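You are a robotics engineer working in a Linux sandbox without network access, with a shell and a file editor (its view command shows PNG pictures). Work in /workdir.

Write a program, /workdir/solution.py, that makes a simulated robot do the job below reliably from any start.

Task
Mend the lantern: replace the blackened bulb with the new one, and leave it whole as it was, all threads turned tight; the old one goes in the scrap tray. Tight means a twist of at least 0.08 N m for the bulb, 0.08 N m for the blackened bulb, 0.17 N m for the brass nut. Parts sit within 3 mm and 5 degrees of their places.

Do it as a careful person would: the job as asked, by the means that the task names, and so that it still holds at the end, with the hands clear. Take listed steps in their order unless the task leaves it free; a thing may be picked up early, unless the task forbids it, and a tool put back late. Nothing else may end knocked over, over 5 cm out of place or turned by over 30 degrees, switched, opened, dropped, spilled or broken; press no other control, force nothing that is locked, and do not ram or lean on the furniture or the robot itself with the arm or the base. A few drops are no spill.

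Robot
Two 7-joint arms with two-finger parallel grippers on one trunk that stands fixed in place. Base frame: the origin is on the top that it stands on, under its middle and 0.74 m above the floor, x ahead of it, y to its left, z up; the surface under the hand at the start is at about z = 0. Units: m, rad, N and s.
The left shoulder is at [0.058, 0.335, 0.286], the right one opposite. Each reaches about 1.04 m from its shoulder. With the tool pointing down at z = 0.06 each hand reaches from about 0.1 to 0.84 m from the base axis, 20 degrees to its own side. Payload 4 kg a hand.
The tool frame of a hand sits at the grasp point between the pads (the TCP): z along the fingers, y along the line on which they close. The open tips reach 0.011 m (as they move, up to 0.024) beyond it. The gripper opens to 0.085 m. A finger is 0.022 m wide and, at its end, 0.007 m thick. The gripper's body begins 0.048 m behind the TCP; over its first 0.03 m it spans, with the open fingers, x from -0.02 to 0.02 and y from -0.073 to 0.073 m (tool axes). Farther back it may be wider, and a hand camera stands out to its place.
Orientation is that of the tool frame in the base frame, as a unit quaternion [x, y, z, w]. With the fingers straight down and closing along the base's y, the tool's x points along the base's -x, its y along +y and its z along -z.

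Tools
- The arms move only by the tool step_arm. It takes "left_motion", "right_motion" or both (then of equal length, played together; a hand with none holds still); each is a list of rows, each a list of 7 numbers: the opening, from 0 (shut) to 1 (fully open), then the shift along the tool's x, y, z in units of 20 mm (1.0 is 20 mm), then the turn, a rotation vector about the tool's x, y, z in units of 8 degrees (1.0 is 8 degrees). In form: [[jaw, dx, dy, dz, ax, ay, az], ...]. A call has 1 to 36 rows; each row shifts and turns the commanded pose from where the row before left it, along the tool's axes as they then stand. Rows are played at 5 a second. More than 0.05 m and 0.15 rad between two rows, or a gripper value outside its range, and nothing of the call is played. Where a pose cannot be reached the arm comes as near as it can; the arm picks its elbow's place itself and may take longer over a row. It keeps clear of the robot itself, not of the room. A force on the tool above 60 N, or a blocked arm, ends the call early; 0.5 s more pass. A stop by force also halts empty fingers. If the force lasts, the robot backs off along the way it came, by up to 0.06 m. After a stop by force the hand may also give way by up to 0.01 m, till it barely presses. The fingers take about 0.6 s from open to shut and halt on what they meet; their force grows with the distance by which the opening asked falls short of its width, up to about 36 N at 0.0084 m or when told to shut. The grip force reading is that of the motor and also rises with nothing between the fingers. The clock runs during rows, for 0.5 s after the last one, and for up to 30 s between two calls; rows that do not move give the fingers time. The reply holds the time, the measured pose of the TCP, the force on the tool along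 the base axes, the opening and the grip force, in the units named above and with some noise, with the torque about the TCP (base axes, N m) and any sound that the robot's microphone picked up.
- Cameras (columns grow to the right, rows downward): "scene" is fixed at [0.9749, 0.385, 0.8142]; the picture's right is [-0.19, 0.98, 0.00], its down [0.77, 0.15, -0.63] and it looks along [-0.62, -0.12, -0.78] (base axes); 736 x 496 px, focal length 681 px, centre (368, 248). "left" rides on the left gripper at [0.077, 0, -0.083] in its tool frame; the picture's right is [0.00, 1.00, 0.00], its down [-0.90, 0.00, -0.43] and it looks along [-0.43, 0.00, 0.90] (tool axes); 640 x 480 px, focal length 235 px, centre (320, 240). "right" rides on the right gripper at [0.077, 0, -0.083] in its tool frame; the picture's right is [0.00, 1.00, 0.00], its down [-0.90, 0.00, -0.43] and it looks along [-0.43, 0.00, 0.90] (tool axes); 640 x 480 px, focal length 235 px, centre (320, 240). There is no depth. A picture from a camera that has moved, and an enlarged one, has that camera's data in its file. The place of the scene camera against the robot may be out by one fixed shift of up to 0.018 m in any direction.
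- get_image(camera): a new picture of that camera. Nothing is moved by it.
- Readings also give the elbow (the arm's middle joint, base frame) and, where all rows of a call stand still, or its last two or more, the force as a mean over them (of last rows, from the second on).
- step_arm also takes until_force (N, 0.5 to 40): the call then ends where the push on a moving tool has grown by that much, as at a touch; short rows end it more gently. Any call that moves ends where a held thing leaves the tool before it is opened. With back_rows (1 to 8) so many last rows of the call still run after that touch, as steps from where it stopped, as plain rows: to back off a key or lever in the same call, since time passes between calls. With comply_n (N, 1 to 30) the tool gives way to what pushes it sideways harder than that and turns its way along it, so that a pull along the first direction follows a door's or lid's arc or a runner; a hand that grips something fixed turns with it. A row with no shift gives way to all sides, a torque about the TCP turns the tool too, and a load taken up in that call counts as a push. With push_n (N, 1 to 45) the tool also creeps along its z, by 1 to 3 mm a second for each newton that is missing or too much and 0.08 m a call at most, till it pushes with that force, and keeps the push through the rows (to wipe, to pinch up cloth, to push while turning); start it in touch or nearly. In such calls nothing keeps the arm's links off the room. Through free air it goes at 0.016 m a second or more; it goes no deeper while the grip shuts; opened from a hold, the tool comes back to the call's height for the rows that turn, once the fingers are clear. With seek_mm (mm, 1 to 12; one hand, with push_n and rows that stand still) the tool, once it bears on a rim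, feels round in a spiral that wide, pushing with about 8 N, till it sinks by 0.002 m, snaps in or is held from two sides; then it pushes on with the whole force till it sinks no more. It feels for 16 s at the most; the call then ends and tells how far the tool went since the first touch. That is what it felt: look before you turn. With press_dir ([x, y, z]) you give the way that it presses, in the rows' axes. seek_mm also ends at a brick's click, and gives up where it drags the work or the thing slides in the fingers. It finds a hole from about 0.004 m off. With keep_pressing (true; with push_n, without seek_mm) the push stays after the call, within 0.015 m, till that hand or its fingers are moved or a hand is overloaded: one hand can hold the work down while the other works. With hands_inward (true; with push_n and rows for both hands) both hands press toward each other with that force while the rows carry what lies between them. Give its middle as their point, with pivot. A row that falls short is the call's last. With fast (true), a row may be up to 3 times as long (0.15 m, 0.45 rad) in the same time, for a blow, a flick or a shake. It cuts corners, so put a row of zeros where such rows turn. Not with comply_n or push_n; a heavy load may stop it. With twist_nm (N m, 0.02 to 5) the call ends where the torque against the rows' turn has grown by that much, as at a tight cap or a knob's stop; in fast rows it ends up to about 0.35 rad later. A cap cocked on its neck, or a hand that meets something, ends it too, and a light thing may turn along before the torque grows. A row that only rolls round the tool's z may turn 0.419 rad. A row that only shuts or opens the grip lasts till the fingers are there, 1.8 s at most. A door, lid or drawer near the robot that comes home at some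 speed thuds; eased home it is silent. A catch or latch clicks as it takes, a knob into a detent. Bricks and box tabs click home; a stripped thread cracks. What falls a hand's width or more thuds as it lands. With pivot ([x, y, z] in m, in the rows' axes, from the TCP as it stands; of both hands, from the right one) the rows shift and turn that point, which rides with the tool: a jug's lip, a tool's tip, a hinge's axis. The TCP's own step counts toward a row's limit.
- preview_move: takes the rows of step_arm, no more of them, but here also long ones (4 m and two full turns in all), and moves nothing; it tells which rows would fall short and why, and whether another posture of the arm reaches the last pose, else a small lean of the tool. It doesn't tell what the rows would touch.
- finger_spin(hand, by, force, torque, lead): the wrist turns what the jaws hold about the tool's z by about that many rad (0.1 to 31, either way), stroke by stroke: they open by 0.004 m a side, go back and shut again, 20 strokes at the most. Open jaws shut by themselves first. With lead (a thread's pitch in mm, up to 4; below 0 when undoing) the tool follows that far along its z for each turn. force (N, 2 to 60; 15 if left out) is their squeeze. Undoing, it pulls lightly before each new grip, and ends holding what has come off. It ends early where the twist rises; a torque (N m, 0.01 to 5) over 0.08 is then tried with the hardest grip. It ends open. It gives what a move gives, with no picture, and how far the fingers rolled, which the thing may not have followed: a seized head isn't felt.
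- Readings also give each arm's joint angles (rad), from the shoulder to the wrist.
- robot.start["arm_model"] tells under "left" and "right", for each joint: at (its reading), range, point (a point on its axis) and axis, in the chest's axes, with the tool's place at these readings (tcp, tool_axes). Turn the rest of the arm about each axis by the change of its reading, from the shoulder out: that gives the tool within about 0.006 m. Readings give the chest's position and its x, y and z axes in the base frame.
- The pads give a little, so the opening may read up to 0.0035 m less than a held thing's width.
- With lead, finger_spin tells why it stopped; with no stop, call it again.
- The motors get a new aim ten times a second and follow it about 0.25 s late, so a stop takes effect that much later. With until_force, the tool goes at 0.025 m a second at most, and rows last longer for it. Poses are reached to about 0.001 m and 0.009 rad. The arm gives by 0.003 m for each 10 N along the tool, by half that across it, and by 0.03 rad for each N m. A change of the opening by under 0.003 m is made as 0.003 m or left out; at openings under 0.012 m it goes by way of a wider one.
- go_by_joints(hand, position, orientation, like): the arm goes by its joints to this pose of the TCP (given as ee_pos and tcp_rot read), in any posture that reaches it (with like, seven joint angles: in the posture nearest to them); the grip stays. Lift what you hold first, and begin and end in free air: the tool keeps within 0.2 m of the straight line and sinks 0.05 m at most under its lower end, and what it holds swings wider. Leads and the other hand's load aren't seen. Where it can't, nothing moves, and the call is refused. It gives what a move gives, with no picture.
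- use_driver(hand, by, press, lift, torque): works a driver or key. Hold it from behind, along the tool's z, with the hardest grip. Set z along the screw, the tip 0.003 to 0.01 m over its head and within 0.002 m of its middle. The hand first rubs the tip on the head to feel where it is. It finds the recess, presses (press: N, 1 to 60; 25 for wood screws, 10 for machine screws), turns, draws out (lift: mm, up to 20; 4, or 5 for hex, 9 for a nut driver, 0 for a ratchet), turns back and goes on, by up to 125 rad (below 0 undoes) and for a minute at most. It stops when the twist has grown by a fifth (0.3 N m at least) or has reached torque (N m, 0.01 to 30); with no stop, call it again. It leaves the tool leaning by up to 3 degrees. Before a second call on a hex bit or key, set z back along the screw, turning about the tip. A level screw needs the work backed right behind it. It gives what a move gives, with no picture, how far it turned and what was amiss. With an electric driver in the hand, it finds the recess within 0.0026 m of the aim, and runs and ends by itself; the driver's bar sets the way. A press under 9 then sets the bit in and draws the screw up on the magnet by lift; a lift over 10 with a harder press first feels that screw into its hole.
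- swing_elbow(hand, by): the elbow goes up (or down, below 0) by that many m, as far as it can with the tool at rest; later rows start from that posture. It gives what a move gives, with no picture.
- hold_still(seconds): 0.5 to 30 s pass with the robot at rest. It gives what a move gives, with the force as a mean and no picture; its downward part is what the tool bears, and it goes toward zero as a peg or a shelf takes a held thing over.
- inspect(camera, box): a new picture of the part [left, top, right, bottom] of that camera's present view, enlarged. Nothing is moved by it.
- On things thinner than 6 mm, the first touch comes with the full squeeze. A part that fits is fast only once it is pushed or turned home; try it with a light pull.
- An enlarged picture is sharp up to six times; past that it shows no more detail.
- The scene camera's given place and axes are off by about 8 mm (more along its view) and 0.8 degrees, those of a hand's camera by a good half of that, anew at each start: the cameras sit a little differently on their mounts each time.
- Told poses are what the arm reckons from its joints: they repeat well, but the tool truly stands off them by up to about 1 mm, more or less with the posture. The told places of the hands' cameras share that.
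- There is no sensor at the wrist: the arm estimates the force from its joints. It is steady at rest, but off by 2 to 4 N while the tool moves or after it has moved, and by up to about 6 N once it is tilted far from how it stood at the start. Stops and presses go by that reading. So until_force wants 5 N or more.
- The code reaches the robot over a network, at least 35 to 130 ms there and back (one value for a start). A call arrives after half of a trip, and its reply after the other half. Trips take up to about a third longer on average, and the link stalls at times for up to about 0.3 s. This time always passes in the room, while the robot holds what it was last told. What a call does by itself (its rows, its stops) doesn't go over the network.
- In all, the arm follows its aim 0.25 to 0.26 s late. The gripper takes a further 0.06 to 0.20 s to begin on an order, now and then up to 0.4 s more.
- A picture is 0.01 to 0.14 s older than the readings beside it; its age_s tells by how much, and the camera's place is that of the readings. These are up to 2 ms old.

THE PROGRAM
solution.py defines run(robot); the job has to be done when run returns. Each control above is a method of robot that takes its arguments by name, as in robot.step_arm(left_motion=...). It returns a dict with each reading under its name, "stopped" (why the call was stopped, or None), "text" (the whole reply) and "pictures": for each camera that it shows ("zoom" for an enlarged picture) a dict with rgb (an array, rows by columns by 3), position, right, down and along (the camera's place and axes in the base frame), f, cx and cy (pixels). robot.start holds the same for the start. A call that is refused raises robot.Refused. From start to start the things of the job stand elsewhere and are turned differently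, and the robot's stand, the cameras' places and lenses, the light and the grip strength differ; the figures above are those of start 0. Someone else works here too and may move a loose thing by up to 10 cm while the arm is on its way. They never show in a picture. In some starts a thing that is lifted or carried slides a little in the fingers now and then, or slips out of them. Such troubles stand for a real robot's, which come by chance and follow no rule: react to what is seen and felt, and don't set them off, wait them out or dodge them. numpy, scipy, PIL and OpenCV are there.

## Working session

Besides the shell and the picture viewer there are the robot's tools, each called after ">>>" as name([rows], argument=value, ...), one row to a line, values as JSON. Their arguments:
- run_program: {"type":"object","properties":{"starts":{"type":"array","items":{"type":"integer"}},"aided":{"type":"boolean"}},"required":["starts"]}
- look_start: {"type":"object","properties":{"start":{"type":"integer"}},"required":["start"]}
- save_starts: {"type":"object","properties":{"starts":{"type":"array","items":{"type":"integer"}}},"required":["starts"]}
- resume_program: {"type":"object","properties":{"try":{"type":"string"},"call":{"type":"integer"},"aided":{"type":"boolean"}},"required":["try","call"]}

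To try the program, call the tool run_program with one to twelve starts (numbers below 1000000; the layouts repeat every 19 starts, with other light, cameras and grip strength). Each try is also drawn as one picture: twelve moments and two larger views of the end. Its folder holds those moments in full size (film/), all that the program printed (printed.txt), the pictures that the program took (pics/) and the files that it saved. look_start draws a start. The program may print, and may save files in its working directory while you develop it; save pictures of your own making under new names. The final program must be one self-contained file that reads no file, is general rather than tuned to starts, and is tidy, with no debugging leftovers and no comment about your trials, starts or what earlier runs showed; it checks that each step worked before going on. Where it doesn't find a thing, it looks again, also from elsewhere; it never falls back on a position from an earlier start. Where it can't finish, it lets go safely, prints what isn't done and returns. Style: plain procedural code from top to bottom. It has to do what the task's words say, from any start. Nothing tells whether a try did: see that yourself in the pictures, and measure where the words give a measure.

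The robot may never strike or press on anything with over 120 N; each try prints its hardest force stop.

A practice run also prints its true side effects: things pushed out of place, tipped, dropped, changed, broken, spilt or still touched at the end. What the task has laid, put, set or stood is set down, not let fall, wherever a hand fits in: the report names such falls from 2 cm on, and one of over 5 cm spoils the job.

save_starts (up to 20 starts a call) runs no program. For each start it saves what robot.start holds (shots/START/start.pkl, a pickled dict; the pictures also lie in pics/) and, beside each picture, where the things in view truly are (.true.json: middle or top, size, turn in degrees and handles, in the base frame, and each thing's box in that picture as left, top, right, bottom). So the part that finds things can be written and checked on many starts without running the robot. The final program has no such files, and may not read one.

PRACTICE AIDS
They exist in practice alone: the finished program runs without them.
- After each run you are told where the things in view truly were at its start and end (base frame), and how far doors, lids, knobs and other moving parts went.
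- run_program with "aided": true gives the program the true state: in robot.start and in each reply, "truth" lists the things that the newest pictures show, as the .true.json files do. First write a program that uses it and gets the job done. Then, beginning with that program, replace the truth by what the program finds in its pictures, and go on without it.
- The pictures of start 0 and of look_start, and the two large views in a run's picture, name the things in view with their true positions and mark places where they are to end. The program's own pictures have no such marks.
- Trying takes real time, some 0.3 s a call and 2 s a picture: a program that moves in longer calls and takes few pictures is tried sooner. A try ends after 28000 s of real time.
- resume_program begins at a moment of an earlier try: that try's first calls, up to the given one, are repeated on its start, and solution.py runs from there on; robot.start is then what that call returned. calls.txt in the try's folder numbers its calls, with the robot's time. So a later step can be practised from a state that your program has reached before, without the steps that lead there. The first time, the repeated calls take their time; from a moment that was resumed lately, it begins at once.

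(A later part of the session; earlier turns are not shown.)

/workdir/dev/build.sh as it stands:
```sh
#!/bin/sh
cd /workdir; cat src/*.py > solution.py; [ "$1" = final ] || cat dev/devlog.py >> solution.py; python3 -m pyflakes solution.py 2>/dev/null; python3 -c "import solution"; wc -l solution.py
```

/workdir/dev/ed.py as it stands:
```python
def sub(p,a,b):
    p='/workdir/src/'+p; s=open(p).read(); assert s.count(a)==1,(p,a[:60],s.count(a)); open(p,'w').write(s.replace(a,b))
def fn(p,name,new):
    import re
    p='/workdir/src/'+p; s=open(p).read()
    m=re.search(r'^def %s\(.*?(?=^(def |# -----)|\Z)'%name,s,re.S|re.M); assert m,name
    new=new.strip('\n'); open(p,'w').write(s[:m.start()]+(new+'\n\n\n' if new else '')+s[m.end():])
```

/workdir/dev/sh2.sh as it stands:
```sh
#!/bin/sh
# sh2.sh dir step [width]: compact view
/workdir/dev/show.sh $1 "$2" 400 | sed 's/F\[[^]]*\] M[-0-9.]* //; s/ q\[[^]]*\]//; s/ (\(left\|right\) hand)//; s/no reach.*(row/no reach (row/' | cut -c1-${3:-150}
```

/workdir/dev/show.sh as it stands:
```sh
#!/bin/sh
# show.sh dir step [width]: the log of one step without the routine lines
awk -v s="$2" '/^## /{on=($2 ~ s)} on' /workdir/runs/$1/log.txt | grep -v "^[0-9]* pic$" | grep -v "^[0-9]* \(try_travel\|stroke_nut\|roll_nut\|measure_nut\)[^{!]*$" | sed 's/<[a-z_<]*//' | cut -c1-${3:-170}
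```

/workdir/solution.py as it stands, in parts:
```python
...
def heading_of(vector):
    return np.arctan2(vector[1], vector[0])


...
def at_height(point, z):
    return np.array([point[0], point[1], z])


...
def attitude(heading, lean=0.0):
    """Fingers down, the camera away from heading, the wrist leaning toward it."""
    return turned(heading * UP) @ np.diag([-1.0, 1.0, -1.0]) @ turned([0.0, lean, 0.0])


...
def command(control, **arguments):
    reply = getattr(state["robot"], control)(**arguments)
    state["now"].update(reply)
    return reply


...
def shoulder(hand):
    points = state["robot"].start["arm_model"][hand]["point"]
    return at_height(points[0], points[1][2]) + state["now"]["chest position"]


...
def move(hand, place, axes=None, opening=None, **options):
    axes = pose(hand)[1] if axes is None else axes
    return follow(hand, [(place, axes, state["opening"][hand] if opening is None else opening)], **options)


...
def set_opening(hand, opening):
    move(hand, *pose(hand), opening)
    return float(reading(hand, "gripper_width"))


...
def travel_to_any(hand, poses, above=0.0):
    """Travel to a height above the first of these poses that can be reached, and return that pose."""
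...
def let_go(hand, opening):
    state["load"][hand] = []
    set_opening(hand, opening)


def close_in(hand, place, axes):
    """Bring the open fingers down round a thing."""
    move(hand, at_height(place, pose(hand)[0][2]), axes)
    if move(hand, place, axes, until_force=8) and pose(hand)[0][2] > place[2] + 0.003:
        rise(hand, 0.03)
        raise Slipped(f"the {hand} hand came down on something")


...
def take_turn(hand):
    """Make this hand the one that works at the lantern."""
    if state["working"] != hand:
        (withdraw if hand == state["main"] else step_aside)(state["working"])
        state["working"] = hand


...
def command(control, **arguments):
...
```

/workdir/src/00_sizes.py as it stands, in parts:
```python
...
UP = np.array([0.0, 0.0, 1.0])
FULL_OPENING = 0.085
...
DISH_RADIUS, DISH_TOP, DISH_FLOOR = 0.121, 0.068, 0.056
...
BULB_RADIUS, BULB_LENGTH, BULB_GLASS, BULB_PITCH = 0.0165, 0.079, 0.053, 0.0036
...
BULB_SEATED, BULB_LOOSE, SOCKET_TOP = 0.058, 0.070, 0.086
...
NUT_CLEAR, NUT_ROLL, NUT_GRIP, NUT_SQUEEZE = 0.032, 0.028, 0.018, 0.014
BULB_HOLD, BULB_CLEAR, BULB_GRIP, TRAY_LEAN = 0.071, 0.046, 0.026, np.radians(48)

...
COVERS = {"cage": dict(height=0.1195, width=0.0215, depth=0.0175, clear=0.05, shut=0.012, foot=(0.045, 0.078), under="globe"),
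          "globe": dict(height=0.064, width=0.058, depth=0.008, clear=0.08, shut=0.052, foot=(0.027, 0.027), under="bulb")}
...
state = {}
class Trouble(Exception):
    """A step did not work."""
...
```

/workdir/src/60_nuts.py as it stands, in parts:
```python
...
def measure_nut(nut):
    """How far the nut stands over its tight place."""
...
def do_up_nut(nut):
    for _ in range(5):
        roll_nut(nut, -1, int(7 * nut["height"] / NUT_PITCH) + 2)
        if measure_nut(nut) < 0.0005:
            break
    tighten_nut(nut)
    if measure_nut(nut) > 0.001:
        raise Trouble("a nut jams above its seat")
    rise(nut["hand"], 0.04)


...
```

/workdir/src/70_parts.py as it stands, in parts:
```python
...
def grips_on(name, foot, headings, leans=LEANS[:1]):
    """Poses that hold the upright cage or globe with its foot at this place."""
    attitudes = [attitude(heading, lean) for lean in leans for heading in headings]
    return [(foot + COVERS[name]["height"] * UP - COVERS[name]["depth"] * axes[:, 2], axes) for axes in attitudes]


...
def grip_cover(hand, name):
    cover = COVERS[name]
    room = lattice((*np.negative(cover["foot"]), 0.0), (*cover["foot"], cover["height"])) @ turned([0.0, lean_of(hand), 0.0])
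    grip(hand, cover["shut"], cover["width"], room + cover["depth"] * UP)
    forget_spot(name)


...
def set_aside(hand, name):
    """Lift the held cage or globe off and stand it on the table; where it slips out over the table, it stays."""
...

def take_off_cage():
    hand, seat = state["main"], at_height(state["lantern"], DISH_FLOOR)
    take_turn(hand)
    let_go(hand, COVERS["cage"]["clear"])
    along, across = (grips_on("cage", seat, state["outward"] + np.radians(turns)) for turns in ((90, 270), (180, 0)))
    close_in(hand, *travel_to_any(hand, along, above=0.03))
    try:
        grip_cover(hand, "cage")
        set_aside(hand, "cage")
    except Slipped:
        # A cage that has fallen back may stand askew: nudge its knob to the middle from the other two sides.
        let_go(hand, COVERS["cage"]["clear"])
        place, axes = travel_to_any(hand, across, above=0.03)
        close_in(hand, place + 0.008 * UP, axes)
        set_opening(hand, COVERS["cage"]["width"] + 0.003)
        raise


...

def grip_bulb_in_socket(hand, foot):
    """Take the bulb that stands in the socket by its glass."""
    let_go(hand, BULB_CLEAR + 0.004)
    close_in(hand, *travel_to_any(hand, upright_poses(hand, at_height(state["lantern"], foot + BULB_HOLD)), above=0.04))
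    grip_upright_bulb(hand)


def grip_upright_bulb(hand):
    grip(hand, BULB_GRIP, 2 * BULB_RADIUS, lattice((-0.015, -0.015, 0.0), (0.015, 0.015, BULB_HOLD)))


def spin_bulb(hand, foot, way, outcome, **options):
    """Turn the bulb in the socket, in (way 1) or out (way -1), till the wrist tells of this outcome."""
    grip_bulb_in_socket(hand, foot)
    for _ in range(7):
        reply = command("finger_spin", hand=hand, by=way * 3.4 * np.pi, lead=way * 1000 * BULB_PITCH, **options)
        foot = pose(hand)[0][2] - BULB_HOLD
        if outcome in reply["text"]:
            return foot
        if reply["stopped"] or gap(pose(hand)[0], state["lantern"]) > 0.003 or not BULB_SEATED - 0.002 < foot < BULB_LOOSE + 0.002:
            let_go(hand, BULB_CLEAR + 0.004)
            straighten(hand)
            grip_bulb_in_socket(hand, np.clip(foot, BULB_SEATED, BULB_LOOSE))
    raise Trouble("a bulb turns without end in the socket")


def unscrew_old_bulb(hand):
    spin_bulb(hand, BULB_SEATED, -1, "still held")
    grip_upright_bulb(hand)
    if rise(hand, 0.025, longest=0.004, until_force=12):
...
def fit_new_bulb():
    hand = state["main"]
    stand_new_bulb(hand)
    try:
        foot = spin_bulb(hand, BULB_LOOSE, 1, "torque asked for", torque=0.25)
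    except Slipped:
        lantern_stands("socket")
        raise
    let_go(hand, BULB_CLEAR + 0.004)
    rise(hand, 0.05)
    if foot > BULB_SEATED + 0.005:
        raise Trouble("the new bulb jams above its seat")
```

View /tmp/m.png

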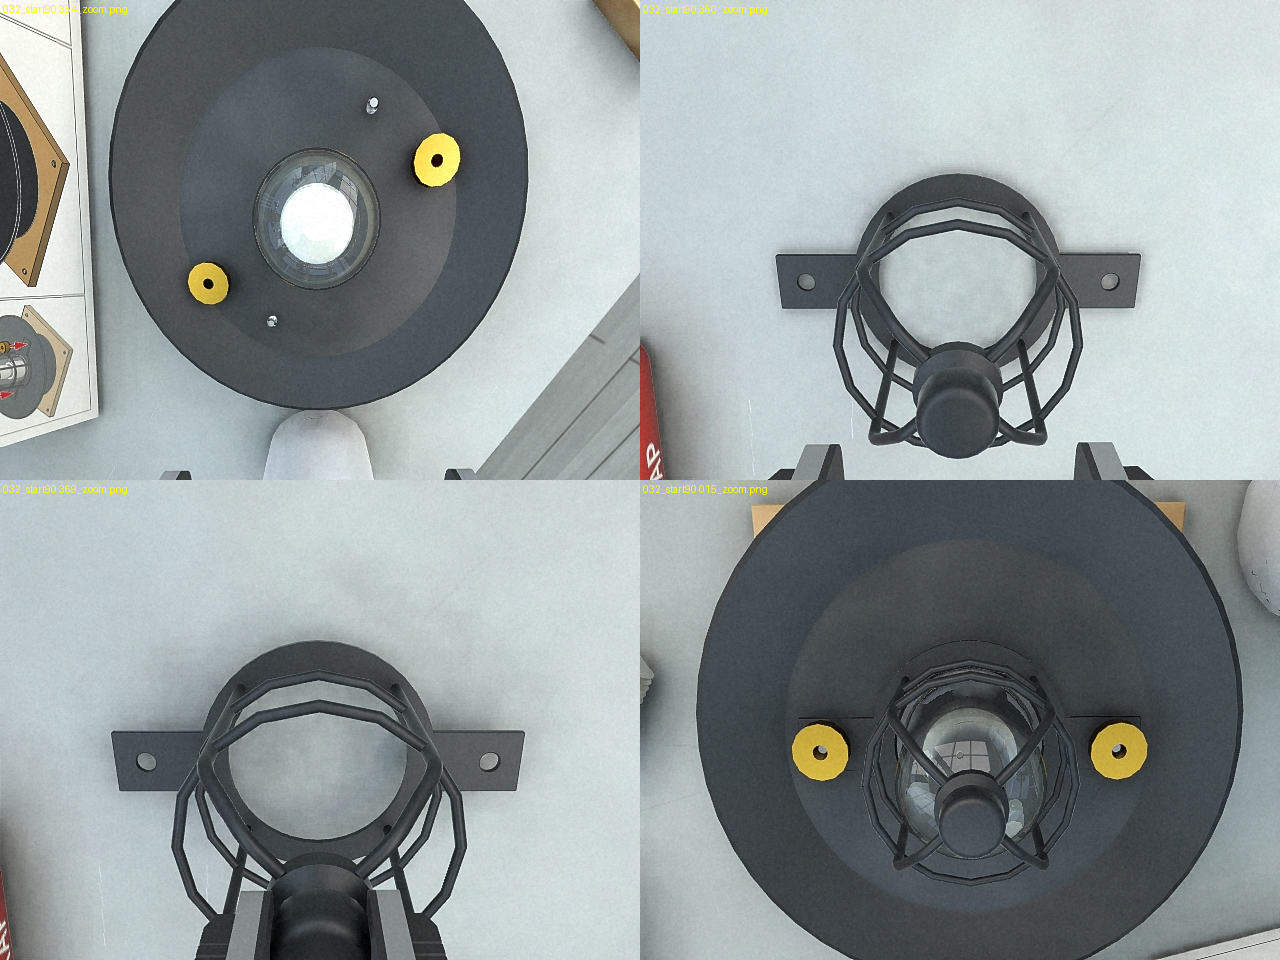

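```bash
cd /workdir && cp -r src old/src_032 && python3 - <<'EOF'
import sys; sys.path.insert(0,'dev')
from ed import *
sub('60_nuts.py','if measure_nut(nut) > 0.001:','if measure_nut(nut) > 0.002:')
fn('70_parts.py','take_off_cage','''def lift_cage(hand, turns):
    """Bring the knob to the middle between wide fingers, slide down it, and set the cage aside."""
    let_go(hand, FULL_OPENING)
    poses = grips_on("cage", at_height(state["lantern"], DISH_FLOOR), state["outward"] + np.radians(turns))
    place, axes = travel_to_any(hand, poses, above=0.03)
    close_in(hand, place + 0.008 * UP, axes)
    set_opening(hand, COVERS["cage"]["width"] + 0.005)
    move(hand, place, axes, until_force=8)
    grip_cover(hand, "cage")
    set_aside(hand, "cage")


def take_off_cage():
    take_turn(state["main"])
    try:
        lift_cage(state["main"], (90, 270))
    except Slipped:
        # A cage that has fallen back may lean on its studs, and it leans across its tabs.
        lift_cage(state["main"], (180, 0))
        state["headings"]["cage"] += np.pi / 2
''')
s=open('src/70_parts.py').read()
a=s.index('def grip_bulb_in_socket'); b=s.index('def grip_upright_bulb')
open('src/70_parts.py','w').write(s[:a]+s[b:])
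fn('70_parts.py','spin_bulb','''def spin_bulb(hand, foot, way, outcome, **options):
    """Turn the bulb in the socket, in (way 1) or out (way -1), till the wrist tells of this outcome; the height of its foot.

    The strokes stay about the middle of the wrist's range, so that the arm keeps its posture.
    """
    place = at_height(state["lantern"], foot + BULB_HOLD)
    axes = attitude(heading_of(shoulder(hand) - place) + way * BULB_STROKE / 2)
    let_go(hand, BULB_CLEAR + 0.004)
    close_in(hand, *travel_to_any(hand, [(place, axes)], above=0.04))
    for _ in range(24):
        grip_upright_bulb(hand)
        if outcome in command("finger_spin", hand=hand, by=way * BULB_STROKE, lead=way * 1000 * BULB_PITCH, **options)["text"]:
            return foot
        foot = np.clip(foot - way * BULB_PITCH * BULB_STROKE / (2 * np.pi), BULB_SEATED, BULB_LOOSE)
        let_go(hand, BULB_CLEAR + 0.004)
        move(hand, at_height(place, foot + BULB_HOLD), axes)
    raise Trouble("a bulb turns without end in the socket")
''')
sub('00_sizes.py','BULB_HOLD, BULB_CLEAR, BULB_GRIP, TRAY_LEAN = 0.071, 0.046, 0.026, np.radians(48)','BULB_HOLD, BULB_CLEAR, BULB_GRIP, BULB_STROKE, TRAY_LEAN = 0.071, 0.046, 0.026, 2.2, np.radians(48)')
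sub('70_parts.py','if foot > BULB_SEATED + 0.005:','if foot > BULB_SEATED + 0.006:')
EOF
dev/build.sh; grep -n "grip_bulb_in_socket" solution.py; sed -n '/^def lift_cage/,/^def take_off_globe/p' src/70_parts.py
```

```text
1681 solution.py
def lift_cage(hand, turns):
    """Bring the knob to the middle between wide fingers, slide down it, and set the cage aside."""
    let_go(hand, FULL_OPENING)
    poses = grips_on("cage", at_height(state["lantern"], DISH_FLOOR), state["outward"] + np.radians(turns))
    place, axes = travel_to_any(hand, poses, above=0.03)
    close_in(hand, place + 0.008 * UP, axes)
    set_opening(hand, COVERS["cage"]["width"] + 0.005)
    move(hand, place, axes, until_force=8)
    grip_cover(hand, "cage")
    set_aside(hand, "cage")


def take_off_cage():
    take_turn(state["main"])
    try:
        lift_cage(state["main"], (90, 270))
    except Slipped:
        # A cage that has fallen back may lean on its studs, and it leans across its tabs.
        lift_cage(state["main"], (180, 0))
        state["headings"]["cage"] += np.pi / 2


def take_off_globe():
```

>>> run_program(starts=[89,99,114,6], aided=true)

```text
start 89: the program ran to its end; ended at 1291 s after 578 calls; force stops 0; side effects: none; picture: runs/033_start89/film.png
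truly, at the start (base frame, m): glass globe middle [0.247, -0.389, 0.103], turned -45.0 degrees; wire cage middle [0.247, -0.389, 0.12], turned -45.0 degrees; bulb middle [0.291, -0.592, 0.016], turned -20.0 degrees; brass nut middle [0.201, -0.342, 0.067], turned -45.0 degrees; brass nut middle [0.294, -0.436, 0.067], turned -45.0 degrees; blackened bulb middle [0.247, -0.389, 0.098], turned -45.0 degrees; scrap tray top [0.469, -0.53, 0.004], turned -72.0 degrees; leaflet middle [0.547, -0.232, 0.133], turned -37.0 degrees; bulb block middle [0.367, -0.638, 0.012], turned -58.0 degrees; scrap tray middle [0.469, -0.53, 0.015], turned 108.0 degrees
truly, at the end (base frame, m): glass globe middle [0.248, -0.39, 0.103], turned -51.0 degrees; wire cage middle [0.247, -0.39, 0.12], turned -45.0 degrees; bulb middle [0.247, -0.389, 0.098], turned 40.0 degrees; brass nut middle [0.201, -0.342, 0.067], turned -59.0 degrees; brass nut middle [0.294, -0.436, 0.067], turned 74.0 degrees; blackened bulb middle [0.479, -0.532, 0.021], turned -92.0 degrees; scrap tray top [0.469, -0.53, 0.004], turned -72.0 degrees; bulb block middle [0.367, -0.638, 0.012], turned -58.0 degrees; scrap tray middle [0.469, -0.53, 0.015], turned 108.0 degrees
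The lantern is mended.

start 99: the program ran to its end; ended at 1001 s after 518 calls; force stops 0; side effects: none; picture: runs/033_start99/film.png
truly, at the start (base frame, m): glass globe middle [0.247, -0.389, 0.103], turned -45.0 degrees; wire cage middle [0.247, -0.389, 0.12], turned -45.0 degrees; bulb middle [0.425, -0.669, 0.016], turned -6.0 degrees; brass nut middle [0.201, -0.342, 0.067], turned -45.0 degrees; brass nut middle [0.294, -0.436, 0.067], turned -45.0 degrees; blackened bulb middle [0.247, -0.389, 0.098], turned -45.0 degrees; scrap tray top [0.463, -0.517, 0.004], turned 140.0 degrees; leaflet middle [0.418, -0.147, 0.133], turned -56.0 degrees; scrap tray middle [0.463, -0.517, 0.015], turned -40.0 degrees; bulb block middle [0.299, -0.57, 0.012], turned -82.0 degrees
truly, at the end (base frame, m): glass globe middle [0.249, -0.389, 0.103], turned -45.0 degrees; wire cage middle [0.248, -0.389, 0.12], turned -45.0 degrees; bulb middle [0.247, -0.389, 0.098], turned -108.0 degrees; brass nut middle [0.239, -0.316, 0.064], turned 31.0 degrees; brass nut middle [0.274, -0.443, 0.068], turned 105.0 degrees; blackened bulb middle [0.449, -0.516, 0.021], turned 109.0 degrees; scrap tray top [0.463, -0.517, 0.004], turned 140.0 degrees; bulb block middle [0.299, -0.57, 0.012], turned -82.0 degrees; scrap tray middle [0.463, -0.517, 0.015], turned -40.0 degrees; leaflet middle [0.418, -0.147, 0.133], turned -56.0 degrees
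Trying again: the right hand lost what it held.
Stopped: a nut is not to be seen. Not done: screwing the far nut tight, screwing the near nut tight.

start 114: the program ran to its end; ended at 1210 s after 544 calls; force stops 0; side effects: none; picture: runs/033_start114/film.png
truly, at the start (base frame, m): glass globe middle [0.389, 0.247, 0.103], turned 45.0 degrees; wire cage middle [0.389, 0.247, 0.12], turned 45.0 degrees; bulb middle [0.488, 0.386, 0.016], turned 7.0 degrees; brass nut middle [0.342, 0.201, 0.067], turned 45.0 degrees; brass nut middle [0.436, 0.294, 0.067], turned 45.0 degrees; blackened bulb middle [0.389, 0.247, 0.098], turned 45.0 degrees; scrap tray top [0.567, 0.527, 0.004], turned -126.0 degrees; leaflet middle [0.278, 0.534, 0.133], turned 40.0 degrees; scrap tray middle [0.567, 0.527, 0.015], turned 54.0 degrees
truly, at the end (base frame, m): glass globe middle [0.389, 0.248, 0.103], turned 44.0 degrees; wire cage middle [0.388, 0.248, 0.12], turned 45.0 degrees; bulb middle [0.389, 0.247, 0.098], turned -60.0 degrees; brass nut middle [0.342, 0.201, 0.067], turned 120.0 degrees; brass nut middle [0.436, 0.294, 0.067], turned -143.0 degrees; blackened bulb middle [0.551, 0.521, 0.021], turned -16.0 degrees; scrap tray top [0.567, 0.527, 0.004], turned -126.0 degrees; leaflet middle [0.278, 0.534, 0.133], turned 40.0 degrees; scrap tray middle [0.567, 0.527, 0.015], turned 54.0 degrees
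The lantern is mended.

start 6: the program ran to its end; ended at 1273 s after 560 calls; force stops 0; side effects: none; picture: runs/033_start6/film.png
truly, at the start (base frame, m): glass globe middle [0.389, 0.248, 0.103], turned 45.0 degrees; wire cage middle [0.389, 0.248, 0.12], turned 45.0 degrees; bulb middle [0.61, 0.212, 0.016], turned -99.0 degrees; brass nut middle [0.342, 0.201, 0.067], turned 45.0 degrees; brass nut middle [0.436, 0.294, 0.067], turned 45.0 degrees; blackened bulb middle [0.389, 0.248, 0.098], turned 45.0 degrees; scrap tray top [0.515, 0.459, 0.004], turned -150.0 degrees; leaflet middle [0.253, 0.561, 0.133], turned 55.0 degrees; scrap tray middle [0.515, 0.459, 0.015], turned 30.0 degrees; bulb block middle [0.651, 0.395, 0.012], turned 68.0 degrees
truly, at the end (base frame, m): glass globe middle [0.389, 0.246, 0.103], turned 44.0 degrees; wire cage middle [0.39, 0.248, 0.12], turned 45.0 degrees; bulb middle [0.389, 0.248, 0.098], turned -84.0 degrees; brass nut middle [0.342, 0.201, 0.067], turned 156.0 degrees; brass nut middle [0.436, 0.294, 0.067], turned 143.0 degrees; blackened bulb middle [0.523, 0.449, 0.021], turned 31.0 degrees; scrap tray top [0.515, 0.459, 0.004], turned -150.0 degrees; leaflet middle [0.253, 0.561, 0.133], turned 55.0 degrees; scrap tray middle [0.515, 0.459, 0.015], turned 30.0 degrees
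Trying again: the new bulb has to be laid where it is easier to take.
The lantern is mended.
```

```bash
cd /workdir && dev/sh2.sh 033_start89 "take_off_cage" 200 | head -32; for s in 89 114; do grep -E "^[0-9]+ spin_bulb.*fingers" runs/033_start$s/log.txt | sed -E 's/spin_bulb[^ ]* //; s/ F\[[^]]*\]//' | cut -c1-210; done
```

```text
## take_off_cage at call 191 t435
192 set_opening r t437 258.1 -468.7 115.4 y-62 l15 w84.7/0 e-9
196 close_in r t441 248.1 -390.2 222.7 y-135 l0 w84.7/0 e6
197 close_in r t442 246.7 -389.5 200.6 y-135 l0 w84.7/0 e4
198 set_opening r t444 247.0 -390.1 201.7 y-135 l0 w25.9/0 e4
199 lift_cage r t445 247.5 -390.0 192.5 y-135 l1 w25.9/0 e3
200 set_opening r t446 247.5 -390.0 192.7 y-135 l0 w22.1/34 e3 {cage [ 248 -389  120] y-45 t0 hand[ 1.4 -0.1 72.7]}
201 set_aside r t447 247.4 -390.3 210.3 y-135 l0 w22.1/35 e4 {cage [ 248 -389  138] y-45 t0 hand[ 1.7 -0.2 72.3]}
202 set_aside r t449 247.5 -390.7 307.9 y-135 l0 w22.1/34 e10 {cage [ 248 -390  235] y-45 t0 hand[ 1.1  0.1 72.9]}
204 try_travel r t450 247.3 -391.0 321.7 y-135 l0 w22.1/34 e11 {cage [ 248 -390  249] y-45 t0 hand[ 1.4  0.  72.7]}
205 try_travel r t454 484.0 -778.0 171.7 y133 l0 w22.1/34 e-6 {cage [ 483 -779   98] y-136 t0 hand[ 0.6  1.6 73.7]}
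206 feel_down r t459 484.3 -777.2 137.3 y134 l0 w22.1/34 e-7 !row 21: force {cage [ 484 -778   64] y-136 t0 hand[ 0.7  1.3 73.3]}
207 set_opening r t460 484.4 -777.2 137.3 y134 l0 w50.4/0 e-7
208 leave r t461 483.9 -777.1 187.3 y134 l0 w50.9/0 e-8
232 r t510 248.3 -388.8 131.0 y-134 l0 M0.03 w48.0/0 e-3 q[-0.6  0.1 -0.4  2.5  0.1  0.6  1. ] !fingers rolled: -2.199|strokes: 2 {old [ 247 -389   99] y81 t0 hand[-0.9 -0.8 32. ]}
236 r t526 248.8 -388.1 132.0 y-135 l0 M-0.06 w48.0/0 e-2 q[-0.6  0.1 -0.3  2.5  0.   0.6  1. ] !fingers rolled: -2.199|strokes: 2 {old [ 247 -389  100] y-153 t0 hand[-1.9 -0.8 32. ]}
240 r t543 248.6 -388.3 132.7 y-135 l0 M0.00 w48.0/0 e-2 q[-0.5  0.1 -0.2  2.5  0.   0.6  1.1] !fingers rolled: -2.199|strokes: 2 {old [ 247 -389  101] y-27 t0 hand[-1.6 -0.8 31.7]}
244 r t559 249.1 -388.1 134.3 y-134 l0 M0.04 w48.0/0 e-2 q[-0.5  0.1 -0.2  2.5  0.   0.6  1.1] !fingers rolled: -2.199|strokes: 2 {old [ 247 -389  103] y99 t0 hand[-2.1 -0.9 31.3]}
248 r t576 248.7 -388.2 135.6 y-135 l0 M0.00 w48.0/0 e-2 q[-0.4  0.1 -0.1  2.5  0.   0.6  1.1] !fingers rolled: -2.199|strokes: 2 {old [ 247 -389  104] y-135 t0 hand[-1.7 -0.6 31.6]}
252 r t592 249.0 -388.1 136.6 y-135 l0 M0.01 w48.0/0 e-1 q[-0.4  0.  -0.1  2.5  0.   0.6  1.1] !fingers rolled: -2.199|strokes: 2 {old [ 247 -389  105] y-9 t0 hand[-2.1 -0.9 31.6]}
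256 r t609 249.1 -388.0 138.1 y-135 l0 M0.17 w48.0/0 e-1 q[-0.4  0.  -0.1  2.5  0.   0.6  1.1] !fingers rolled: -2.199|strokes: 2 {old [ 247 -389  106] y116 t0 hand[-2.3 -0.7 32.1]}
260 r t625 249.1 -388.1 139.1 y-135 l0 M-0.07 w48.0/0 e-1 q[-0.3  0.  -0.   2.5  0.   0.6  1.1] !fingers rolled: -2.199|strokes: 2 {old [ 247 -389  108] y-118 t0 hand[-2.  -0.9 31.1]}
264 r t640 248.5 -388.1 145.2 y-135 l0 M-0.01 w32.4/40 e-1 q[-0.3  0.  -0.   2.5  0.   0.6  1.1] !fingers rolled: -2.199|strokes: 2|stopped: it has come off its thread and is still held {old [ 247 -389  114] y3
313 r t713 247.7 -387.0 140.8 y99 l0 M-0.06 w47.5/0 e-0 q[ 0.   0.   0.4  2.5 -0.   0.6 -1.1] !fingers rolled: 2.199|strokes: 2 {bulb [ 247 -389  107] y-86 t0 hand[ 1.9  1.1 33.8]}
317 r t728 248.0 -388.0 138.0 y99 l0 M-0.16 w47.5/0 e-0 q[ 0.   0.   0.3  2.5 -0.   0.6 -1.1] !fingers rolled: 2.199|strokes: 2 {bulb [ 247 -389  106] y147 t0 hand[ 0.9  1.2 32. ]}
321 r t742 247.8 -387.6 137.7 y99 l0 M0.07 w47.5/0 e-0 q[-0.   0.   0.3  2.5 -0.   0.6 -1.1] !fingers rolled: 2.199|strokes: 2 {bulb [ 247 -389  105] y20 t0 hand[ 1.3  0.8 32.7]}
325 r t756 247.9 -387.9 136.4 y99 l0 M0.06 w47.5/0 e-0 q[-0.   0.   0.3  2.5 -0.   0.6 -1.1] !fingers rolled: 2.199|strokes: 2 {bulb [ 247 -389  103] y-106 t0 hand[ 0.9  1.2 33.4]}
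329 r t770 248.0 -387.8 135.1 y99 l0 M0.02 w47.5/0 e0 q[-0.   0.   0.3  2.5 -0.   0.6 -1.1] !fingers rolled: 2.199|strokes: 2 {bulb [ 247 -389  102] y128 t0 hand[ 1.   1.1 33.1]}
333 r t785 247.8 -387.0 133.5 y99 l0 M-0.01 w47.5/0 e-0 q[-0.1  0.1  0.3  2.5 -0.   0.6 -1.1] !fingers rolled: 2.199|strokes: 2 {bulb [ 247 -389  101] y1 t0 hand[ 1.8  1.1 32.5]}
337 r t799 247.8 -387.3 132.8 y99 l0 M0.04 w47.5/0 e0 q[-0.1  0.1  0.3  2.5 -0.   0.6 -1.1] !fingers rolled: 2.199|strokes: 2 {bulb [ 247 -389   99] y-125 t0 hand[ 1.5  1.1 33.8]}
341 r t813 247.4 -387.2 131.9 y99 l0 M-0.09 w47.5/0 e0 q[-0.1  0.1  0.2  2.5 -0.   0.6 -1.1] !fingers rolled: 2.199|strokes: 2 {bulb [ 247 -389   98] y109 t0 hand[ 1.7  0.9 33.9]}
345 r t834 248.1 -388.8 130.2 y147 l0 M0.06 w48.0/0 e0 q[-0.1  0.1  0.2  2.5 -0.   0.6 -0.2] !fingers rolled: 1.204|strokes: 3|stopped: the twist at the wrist rose to the torque asked for {bulb [ 247 -389   98]
201 l t460 388.5 247.0 130.9 y-131 l0 M-0.05 w47.6/0 e-12 q[ 0.7  0.4  0.6  2.1 -0.3  0.7 -0.8] !fingers rolled: -2.199|strokes: 2 {old [389 247  99] y171 t0 hand[ 0.4  0.4 31.9]}
205 l t477 388.3 246.8 131.8 y-131 l0 M0.08 w47.6/0 e-11 q[ 0.7  0.4  0.6  2.1 -0.3  0.7 -0.8] !fingers rolled: -2.199|strokes: 2 {old [389 247 100] y-63 t0 hand[ 0.6  0.5 31.8]}
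209 l t494 388.2 246.8 132.6 y-131 l0 M-0.18 w47.6/0 e-9 q[ 0.6  0.4  0.5  2.1 -0.2  0.7 -0.8] !fingers rolled: -2.199|strokes: 2 {old [389 247 101] y63 t0 hand[ 0.8  0.5 31.6]}
213 l t510 388.1 246.7 134.5 y-131 l0 M-0.02 w47.6/0 e-8 q[ 0.6  0.3  0.4  2.1 -0.2  0.7 -0.9] !fingers rolled: -2.199|strokes: 2 {old [389 247 103] y-171 t0 hand[ 0.8  0.5 31.5]}
217 l t527 388.3 247.1 135.3 y-131 l0 M-0.01 w47.6/0 e-7 q[ 0.5  0.3  0.4  2.1 -0.2  0.7 -0.9] !fingers rolled: -2.199|strokes: 2 {old [389 247 104] y-45 t0 hand[ 0.5  0.6 31.3]}
221 l t544 388.7 247.1 136.7 y-131 l0 M-0.03 w47.6/0 e-6 q[ 0.5  0.3  0.3  2.1 -0.2  0.7 -0.9] !fingers rolled: -2.199|strokes: 2 {old [389 247 105] y81 t0 hand[ 0.2  0.3 31.7]}
225 l t561 388.6 247.2 138.2 y-130 l0 M-0.16 w47.6/0 e-5 q[ 0.5  0.3  0.3  2.1 -0.1  0.7 -0.9] !fingers rolled: -2.199|strokes: 2 {old [389 247 106] y-152 t0 hand[ 0.1  0.4 32.2]}
229 l t578 388.6 247.0 139.1 y-131 l0 M0.00 w47.6/0 e-4 q[ 0.5  0.3  0.3  2.1 -0.1  0.7 -0.9] !fingers rolled: -2.199|strokes: 2 {old [389 247 108] y-26 t0 hand[ 0.4  0.4 31.1]}
233 l t593 387.9 246.7 145.0 y-131 l0 M0.08 w32.5/42 e-4 q[ 0.4  0.3  0.3  2.1 -0.1  0.7 -1. ] !fingers rolled: -2.199|strokes: 2|stopped: it has come off its thread and is still held {old [389 247 113] y100 t0
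280 l t664 389.0 246.7 139.9 y103 l0 M-0.03 w47.6/0 e9 q[-0.1  0.3 -0.4  2.1  0.2  0.7  0.9] !fingers rolled: 2.199|strokes: 2 {bulb [389 247 107] y172 t0 hand[-0.3 -0.1 32.9]}
284 l t678 388.7 246.7 138.3 y103 l0 M-0.13 w47.6/0 e9 q[-0.1  0.4 -0.4  2.1  0.2  0.7  0.9] !fingers rolled: 2.199|strokes: 2 {bulb [389 247 106] y46 t0 hand[-0.3 -0.4 32.3]}
288 l t693 389.1 246.5 137.2 y103 l0 M-0.16 w47.6/0 e9 q[-0.1  0.4 -0.4  2.1  0.2  0.7  0.9] !fingers rolled: 2.199|strokes: 2 {bulb [389 247 105] y-80 t0 hand[-0.5 -0.2 32.2]}
292 l t707 388.9 246.7 136.6 y103 l1 M0.00 w47.6/0 e9 q[-0.1  0.4 -0.4  2.1  0.2  0.7  0.9] !fingers rolled: 2.199|strokes: 2 {bulb [389 247 103] y154 t0 hand[-0.4  0.1 33.6]}
296 l t722 389.2 247.0 134.8 y103 l0 M-0.12 w47.6/0 e9 q[-0.   0.4 -0.4  2.1  0.2  0.7  0.9] !fingers rolled: 2.199|strokes: 2 {bulb [389 247 102] y28 t0 hand[ 0.2  0.  32.8]}
300 l t736 388.7 247.3 133.5 y103 l0 M-0.06 w47.6/0 e9 q[-0.1  0.4 -0.4  2.1  0.2  0.7  0.9] !fingers rolled: 2.199|strokes: 2 {bulb [389 247 101] y-99 t0 hand[ 0.3 -0.1 32.5]}
304 l t750 388.9 246.6 132.4 y103 l0 M-0.10 w47.6/0 e9 q[-0.1  0.4 -0.4  2.1  0.2  0.7  0.9] !fingers rolled: 2.199|strokes: 2 {bulb [389 247  99] y135 t0 hand[-0.4 -0.1 33.4]}
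308 l t765 388.8 246.6 131.4 y103 l0 M0.03 w47.6/0 e9 q[-0.   0.4 -0.4  2.1  0.2  0.7  0.9] !fingers rolled: 2.199|strokes: 2 {bulb [389 247  98] y9 t0 hand[-0.3 -0.3 33.4]}
312 l t786 388.7 247.5 130.0 y152 l0 M0.01 w47.6/0 e4 q[ 0.1  0.3 -0.2  2.1  0.1  0.7  0.2] !fingers rolled: 1.222|strokes: 3|stopped: the twist at the wrist rose to the torque asked for {bulb [389 247  98] y-6
```

```bash
cd /workdir && dev/sh2.sh 033_start99 "put_back_nut" 230 | head -50; ls runs/033_start99/pics/*.png | tail -22 | xargs -n1 basename | tr '\n' ' '
```

```text
## put_back_nut at call 392 t884
393 set_opening r t885 246.1 -389.4 243.7 y-135 l0 w31.5/0 e-0
  = see_nut ([ 0.2548 -0.4621  0.0724], [ 0.2548 -0.4621  0.0724], 0.01233)
  = find [ 0.2548 -0.4621  0.0724]
398 close_in r t890 257.0 -466.4 111.3 y-63 l15 w31.5/0 e3
399 close_in r t892 257.2 -465.8 85.4 y-63 l15 w31.5/0 e1
400 set_opening r t893 257.5 -467.1 85.3 y-63 l15 w24.8/20 e1
401 carry_nut r t896 294.7 -439.8 100.2 y-87 l15 w24.8/20 e-0 {nut1 [ 295 -434   79] y82 t0 hand[ 0.1  0.6 22. ]}
402 pic {nut1 [ 294 -434   79] y82 t0 hand[ 0.1 -0.4 22. ]}
  = see_nut ([ 0.2941 -0.4346  0.0866], [ 0.2941 -0.4344  0.0872], 0.01228)
403 lower_into r t896 293.6 -441.1 100.9 y-87 l15 w24.8/20 e-1 {nut1 [ 294 -435   80] y82 t0 hand[ 0.4  0.8 21.8]}
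404 land r t897 293.6 -441.0 100.8 y-87 l15 w24.8/20 e-0
405 land r t898 295.1 -441.6 100.9 y-87 l15 w24.8/20 e-0 {nut1 [ 295 -436   79] y82 t0 hand[-0.3  0.3 22.6]}
406 land r t899 293.2 -441.1 100.5 y-87 l15 w24.8/20 e-1 {nut1 [ 293 -435   79] y82 t1 hand[ 0.3 -0.  22.3]}
407 land r t900 295.3 -440.7 100.6 y-87 l15 w24.8/20 e-1 {nut1 [ 295 -435   79] y82 t0 hand[-0.1  0.1 22.3]}
408 feel_down r t901 294.2 -441.1 96.4 y-87 l15 w24.8/20 e-0 !row 4: force {nut1 [ 294 -436   73] y83 t0 hand[-1.1  0.2 23.9]}
409 land r t902 295.6 -440.8 102.5 y-87 l15 w24.8/20 e-1 {nut1 [ 295 -435   79] y84 t1 hand[-0.3 -0.4 24.2]}
410 land r t903 293.6 -441.3 102.2 y-87 l15 w24.8/20 e-1 {nut1 [ 293 -436   79] y84 t0 hand[-1.1 -0.3 23.8]}
411 land r t903 294.4 -439.6 102.0 y-87 l15 w24.8/20 e-1 {nut1 [ 294 -434   79] y84 t0 hand[-0.5 -0.1 23.7]}
412 land r t904 294.7 -441.0 103.2 y-87 l15 w24.8/20 e-1 {nut1 [ 294 -435   80] y84 t0 hand[-0.1 -0.4 24. ]}
413 feel_down r t906 294.2 -440.4 97.1 y-87 l15 w23.7/18 e-1 !row 5: force {nut1 [ 294 -436   73] y93 t0 hand[-2.   0.1 24.4]}
414 land r t907 294.2 -440.1 102.3 y-87 l15 w23.7/18 e-0 {nut1 [ 294 -435   78] y93 t0 hand[-1.3  0.1 24.8]}
415 land r t908 294.8 -442.4 102.4 y-87 l15 w23.7/18 e-0 {nut1 [ 295 -437   78] y93 t0 hand[-1.1  0.5 25. ]}
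416 land r t908 294.8 -442.2 102.4 y-87 l15 w23.7/18 e-0
417 land r t909 294.8 -442.5 102.3 y-88 l15 w23.7/18 e-0
418 feel_down r t910 294.3 -441.2 97.6 y-88 l16 w23.7/18 e-1 !row 4: force {nut1 [ 294 -436   73] y92 t0 hand[-1.6 -0.  25.1]}
419 land r t911 294.4 -442.2 103.1 y-88 l15 w23.7/18 e-1 {nut1 [ 294 -437   78] y92 t0 hand[-1.5 -0.3 25.6]}
420 land r t912 293.5 -440.3 101.8 y-87 l15 w23.7/17 e-1 {nut1 [ 293 -435   77] y93 t0 hand[-1.4 -0.2 25.3]}
421 land r t913 293.8 -441.3 102.8 y-87 l15 w23.7/18 e-1 {nut1 [ 294 -436   78] y93 t0 hand[-1.3  0.5 25.3]}
422 land r t914 293.7 -439.9 102.4 y-88 l15 w23.7/17 e-1 {nut1 [ 293 -435   78] y93 t0 hand[-1.5 -0.5 24.8]}
423 feel_down r t915 294.1 -440.7 98.2 y-88 l15 w23.7/18 e-1 !row 5: force {nut1 [ 294 -436   73] y92 t0 hand[-2.   0.1 25.6]}
424 land r t916 292.7 -440.7 102.3 y-88 l15 w23.7/18 e-1 {nut1 [ 293 -436   77] y92 t0 hand[-2.   0.5 25.7]}
425 land r t917 295.9 -439.9 102.2 y-87 l15 w23.7/17 e-1 {nut1 [ 296 -435   77] y93 t0 hand[-1.7  0.4 25.6]}
426 land r t918 294.8 -441.2 102.3 y-88 l15 w23.7/18 e-1 {nut1 [ 295 -436   77] y92 t0 hand[-1.5  0.4 25.8]}
427 land r t918 295.9 -441.0 103.5 y-87 l15 w23.7/18 e-1 {nut1 [ 296 -436   78] y92 t0 hand[-1.8  0.3 25.9]}
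428 feel_down r t920 294.1 -441.0 99.2 y-88 l15 w23.7/18 e-1 !row 4: force {nut1 [ 294 -436   73] y92 t0 hand[-1.9  0.2 26.6]}
429 land r t920 295.3 -440.9 102.2 y-88 l15 w23.7/18 e-1 {nut1 [ 295 -435   76] y92 t0 hand[-1.  -0.  26.8]}
430 land r t921 294.5 -440.8 101.9 y-87 l15 w23.7/18 e-1 {nut1 [ 294 -435   76] y93 t0 hand[-1.3 -0.1 26.5]}
431 land r t922 294.5 -441.5 103.4 y-87 l15 w23.7/18 e-1 {nut1 [ 294 -436   77] y92 t0 hand[-1.5 -0.3 26.9]}
432 feel_down r t923 294.4 -441.3 99.3 y-88 l15 w23.7/18 e-1 !row 4: force {nut1 [ 294 -436   73] y92 t1 hand[-1.7 -0.2 26.8]}
433 land r t924 294.4 -441.3 102.3 y-87 l15 w23.7/18 e-1 {nut1 [ 294 -436   76] y92 t1 hand[-1.7 -0.2 26.8]}
434 land r t925 293.5 -441.8 103.2 y-88 l15 w23.7/18 e-1 {nut1 [ 293 -436   77] y92 t1 hand[-1.1 -0.2 26.8]}
435 feel_down r t926 293.8 -441.5 98.9 y-87 l15 w23.7/19 e-1 !row 4: force {nut1 [ 294 -436   73] y93 t0 hand[-1.3  0.4 26.4]}
436 land r t927 293.9 -441.2 103.1 y-87 l15 w23.7/18 e-1 {nut1 [ 294 -436   77] y93 t0 hand[-1.7  0.3 26.6]}
437 land r t928 293.8 -441.4 101.9 y-88 l15 w23.7/18 e-1 {nut1 [ 294 -436   76] y92 t0 hand[-1.4  0.4 26.4]}
438 land r t929 294.5 -441.9 101.8 y-87 l15 w23.7/18 e-1 {nut1 [ 295 -436   76] y93 t0 hand[-1.2  0.8 26.4]}
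439 land r t930 294.7 -441.0 103.0 y-88 l15 w23.7/18 e-1 {nut1 [ 295 -435   77] y92 t0 hand[-0.9  0.5 26.7]}
440 feel_down r t931 294.4 -441.1 98.7 y-88 l15 w23.7/18 e-1 !row 4: force {nut1 [ 295 -436   73] y93 t1 hand[-1.7  0.8 26.1]}
441 land r t932 294.4 -440.8 102.8 y-88 l15 w23.7/18 e-1 {nut1 [ 294 -435   77] y93 t1 hand[-1.  -0.1 26.4]}
442 land r t932 295.6 -441.4 102.7 y-87 l15 w23.7/18 e-1 {nut1 [ 295 -436   77] y93 t1 hand[-1.4 -0.3 26.2]}
177_zoom.png 186_zoom.png 205_zoom.png 214_zoom.png 300_right.png 309_right.png 313_zoom.png 316_zoom.png 320_zoom.png 388_zoom.png 393_zoom.png 397_zoom.png 414_zoom.png 419_zoom.png 428_zoom.png 446_zoom.png 451_zoom.png 555_zoom.png 556_zoom.png 560_zoom.png 563_zoom.png 566_zoom.png 
```

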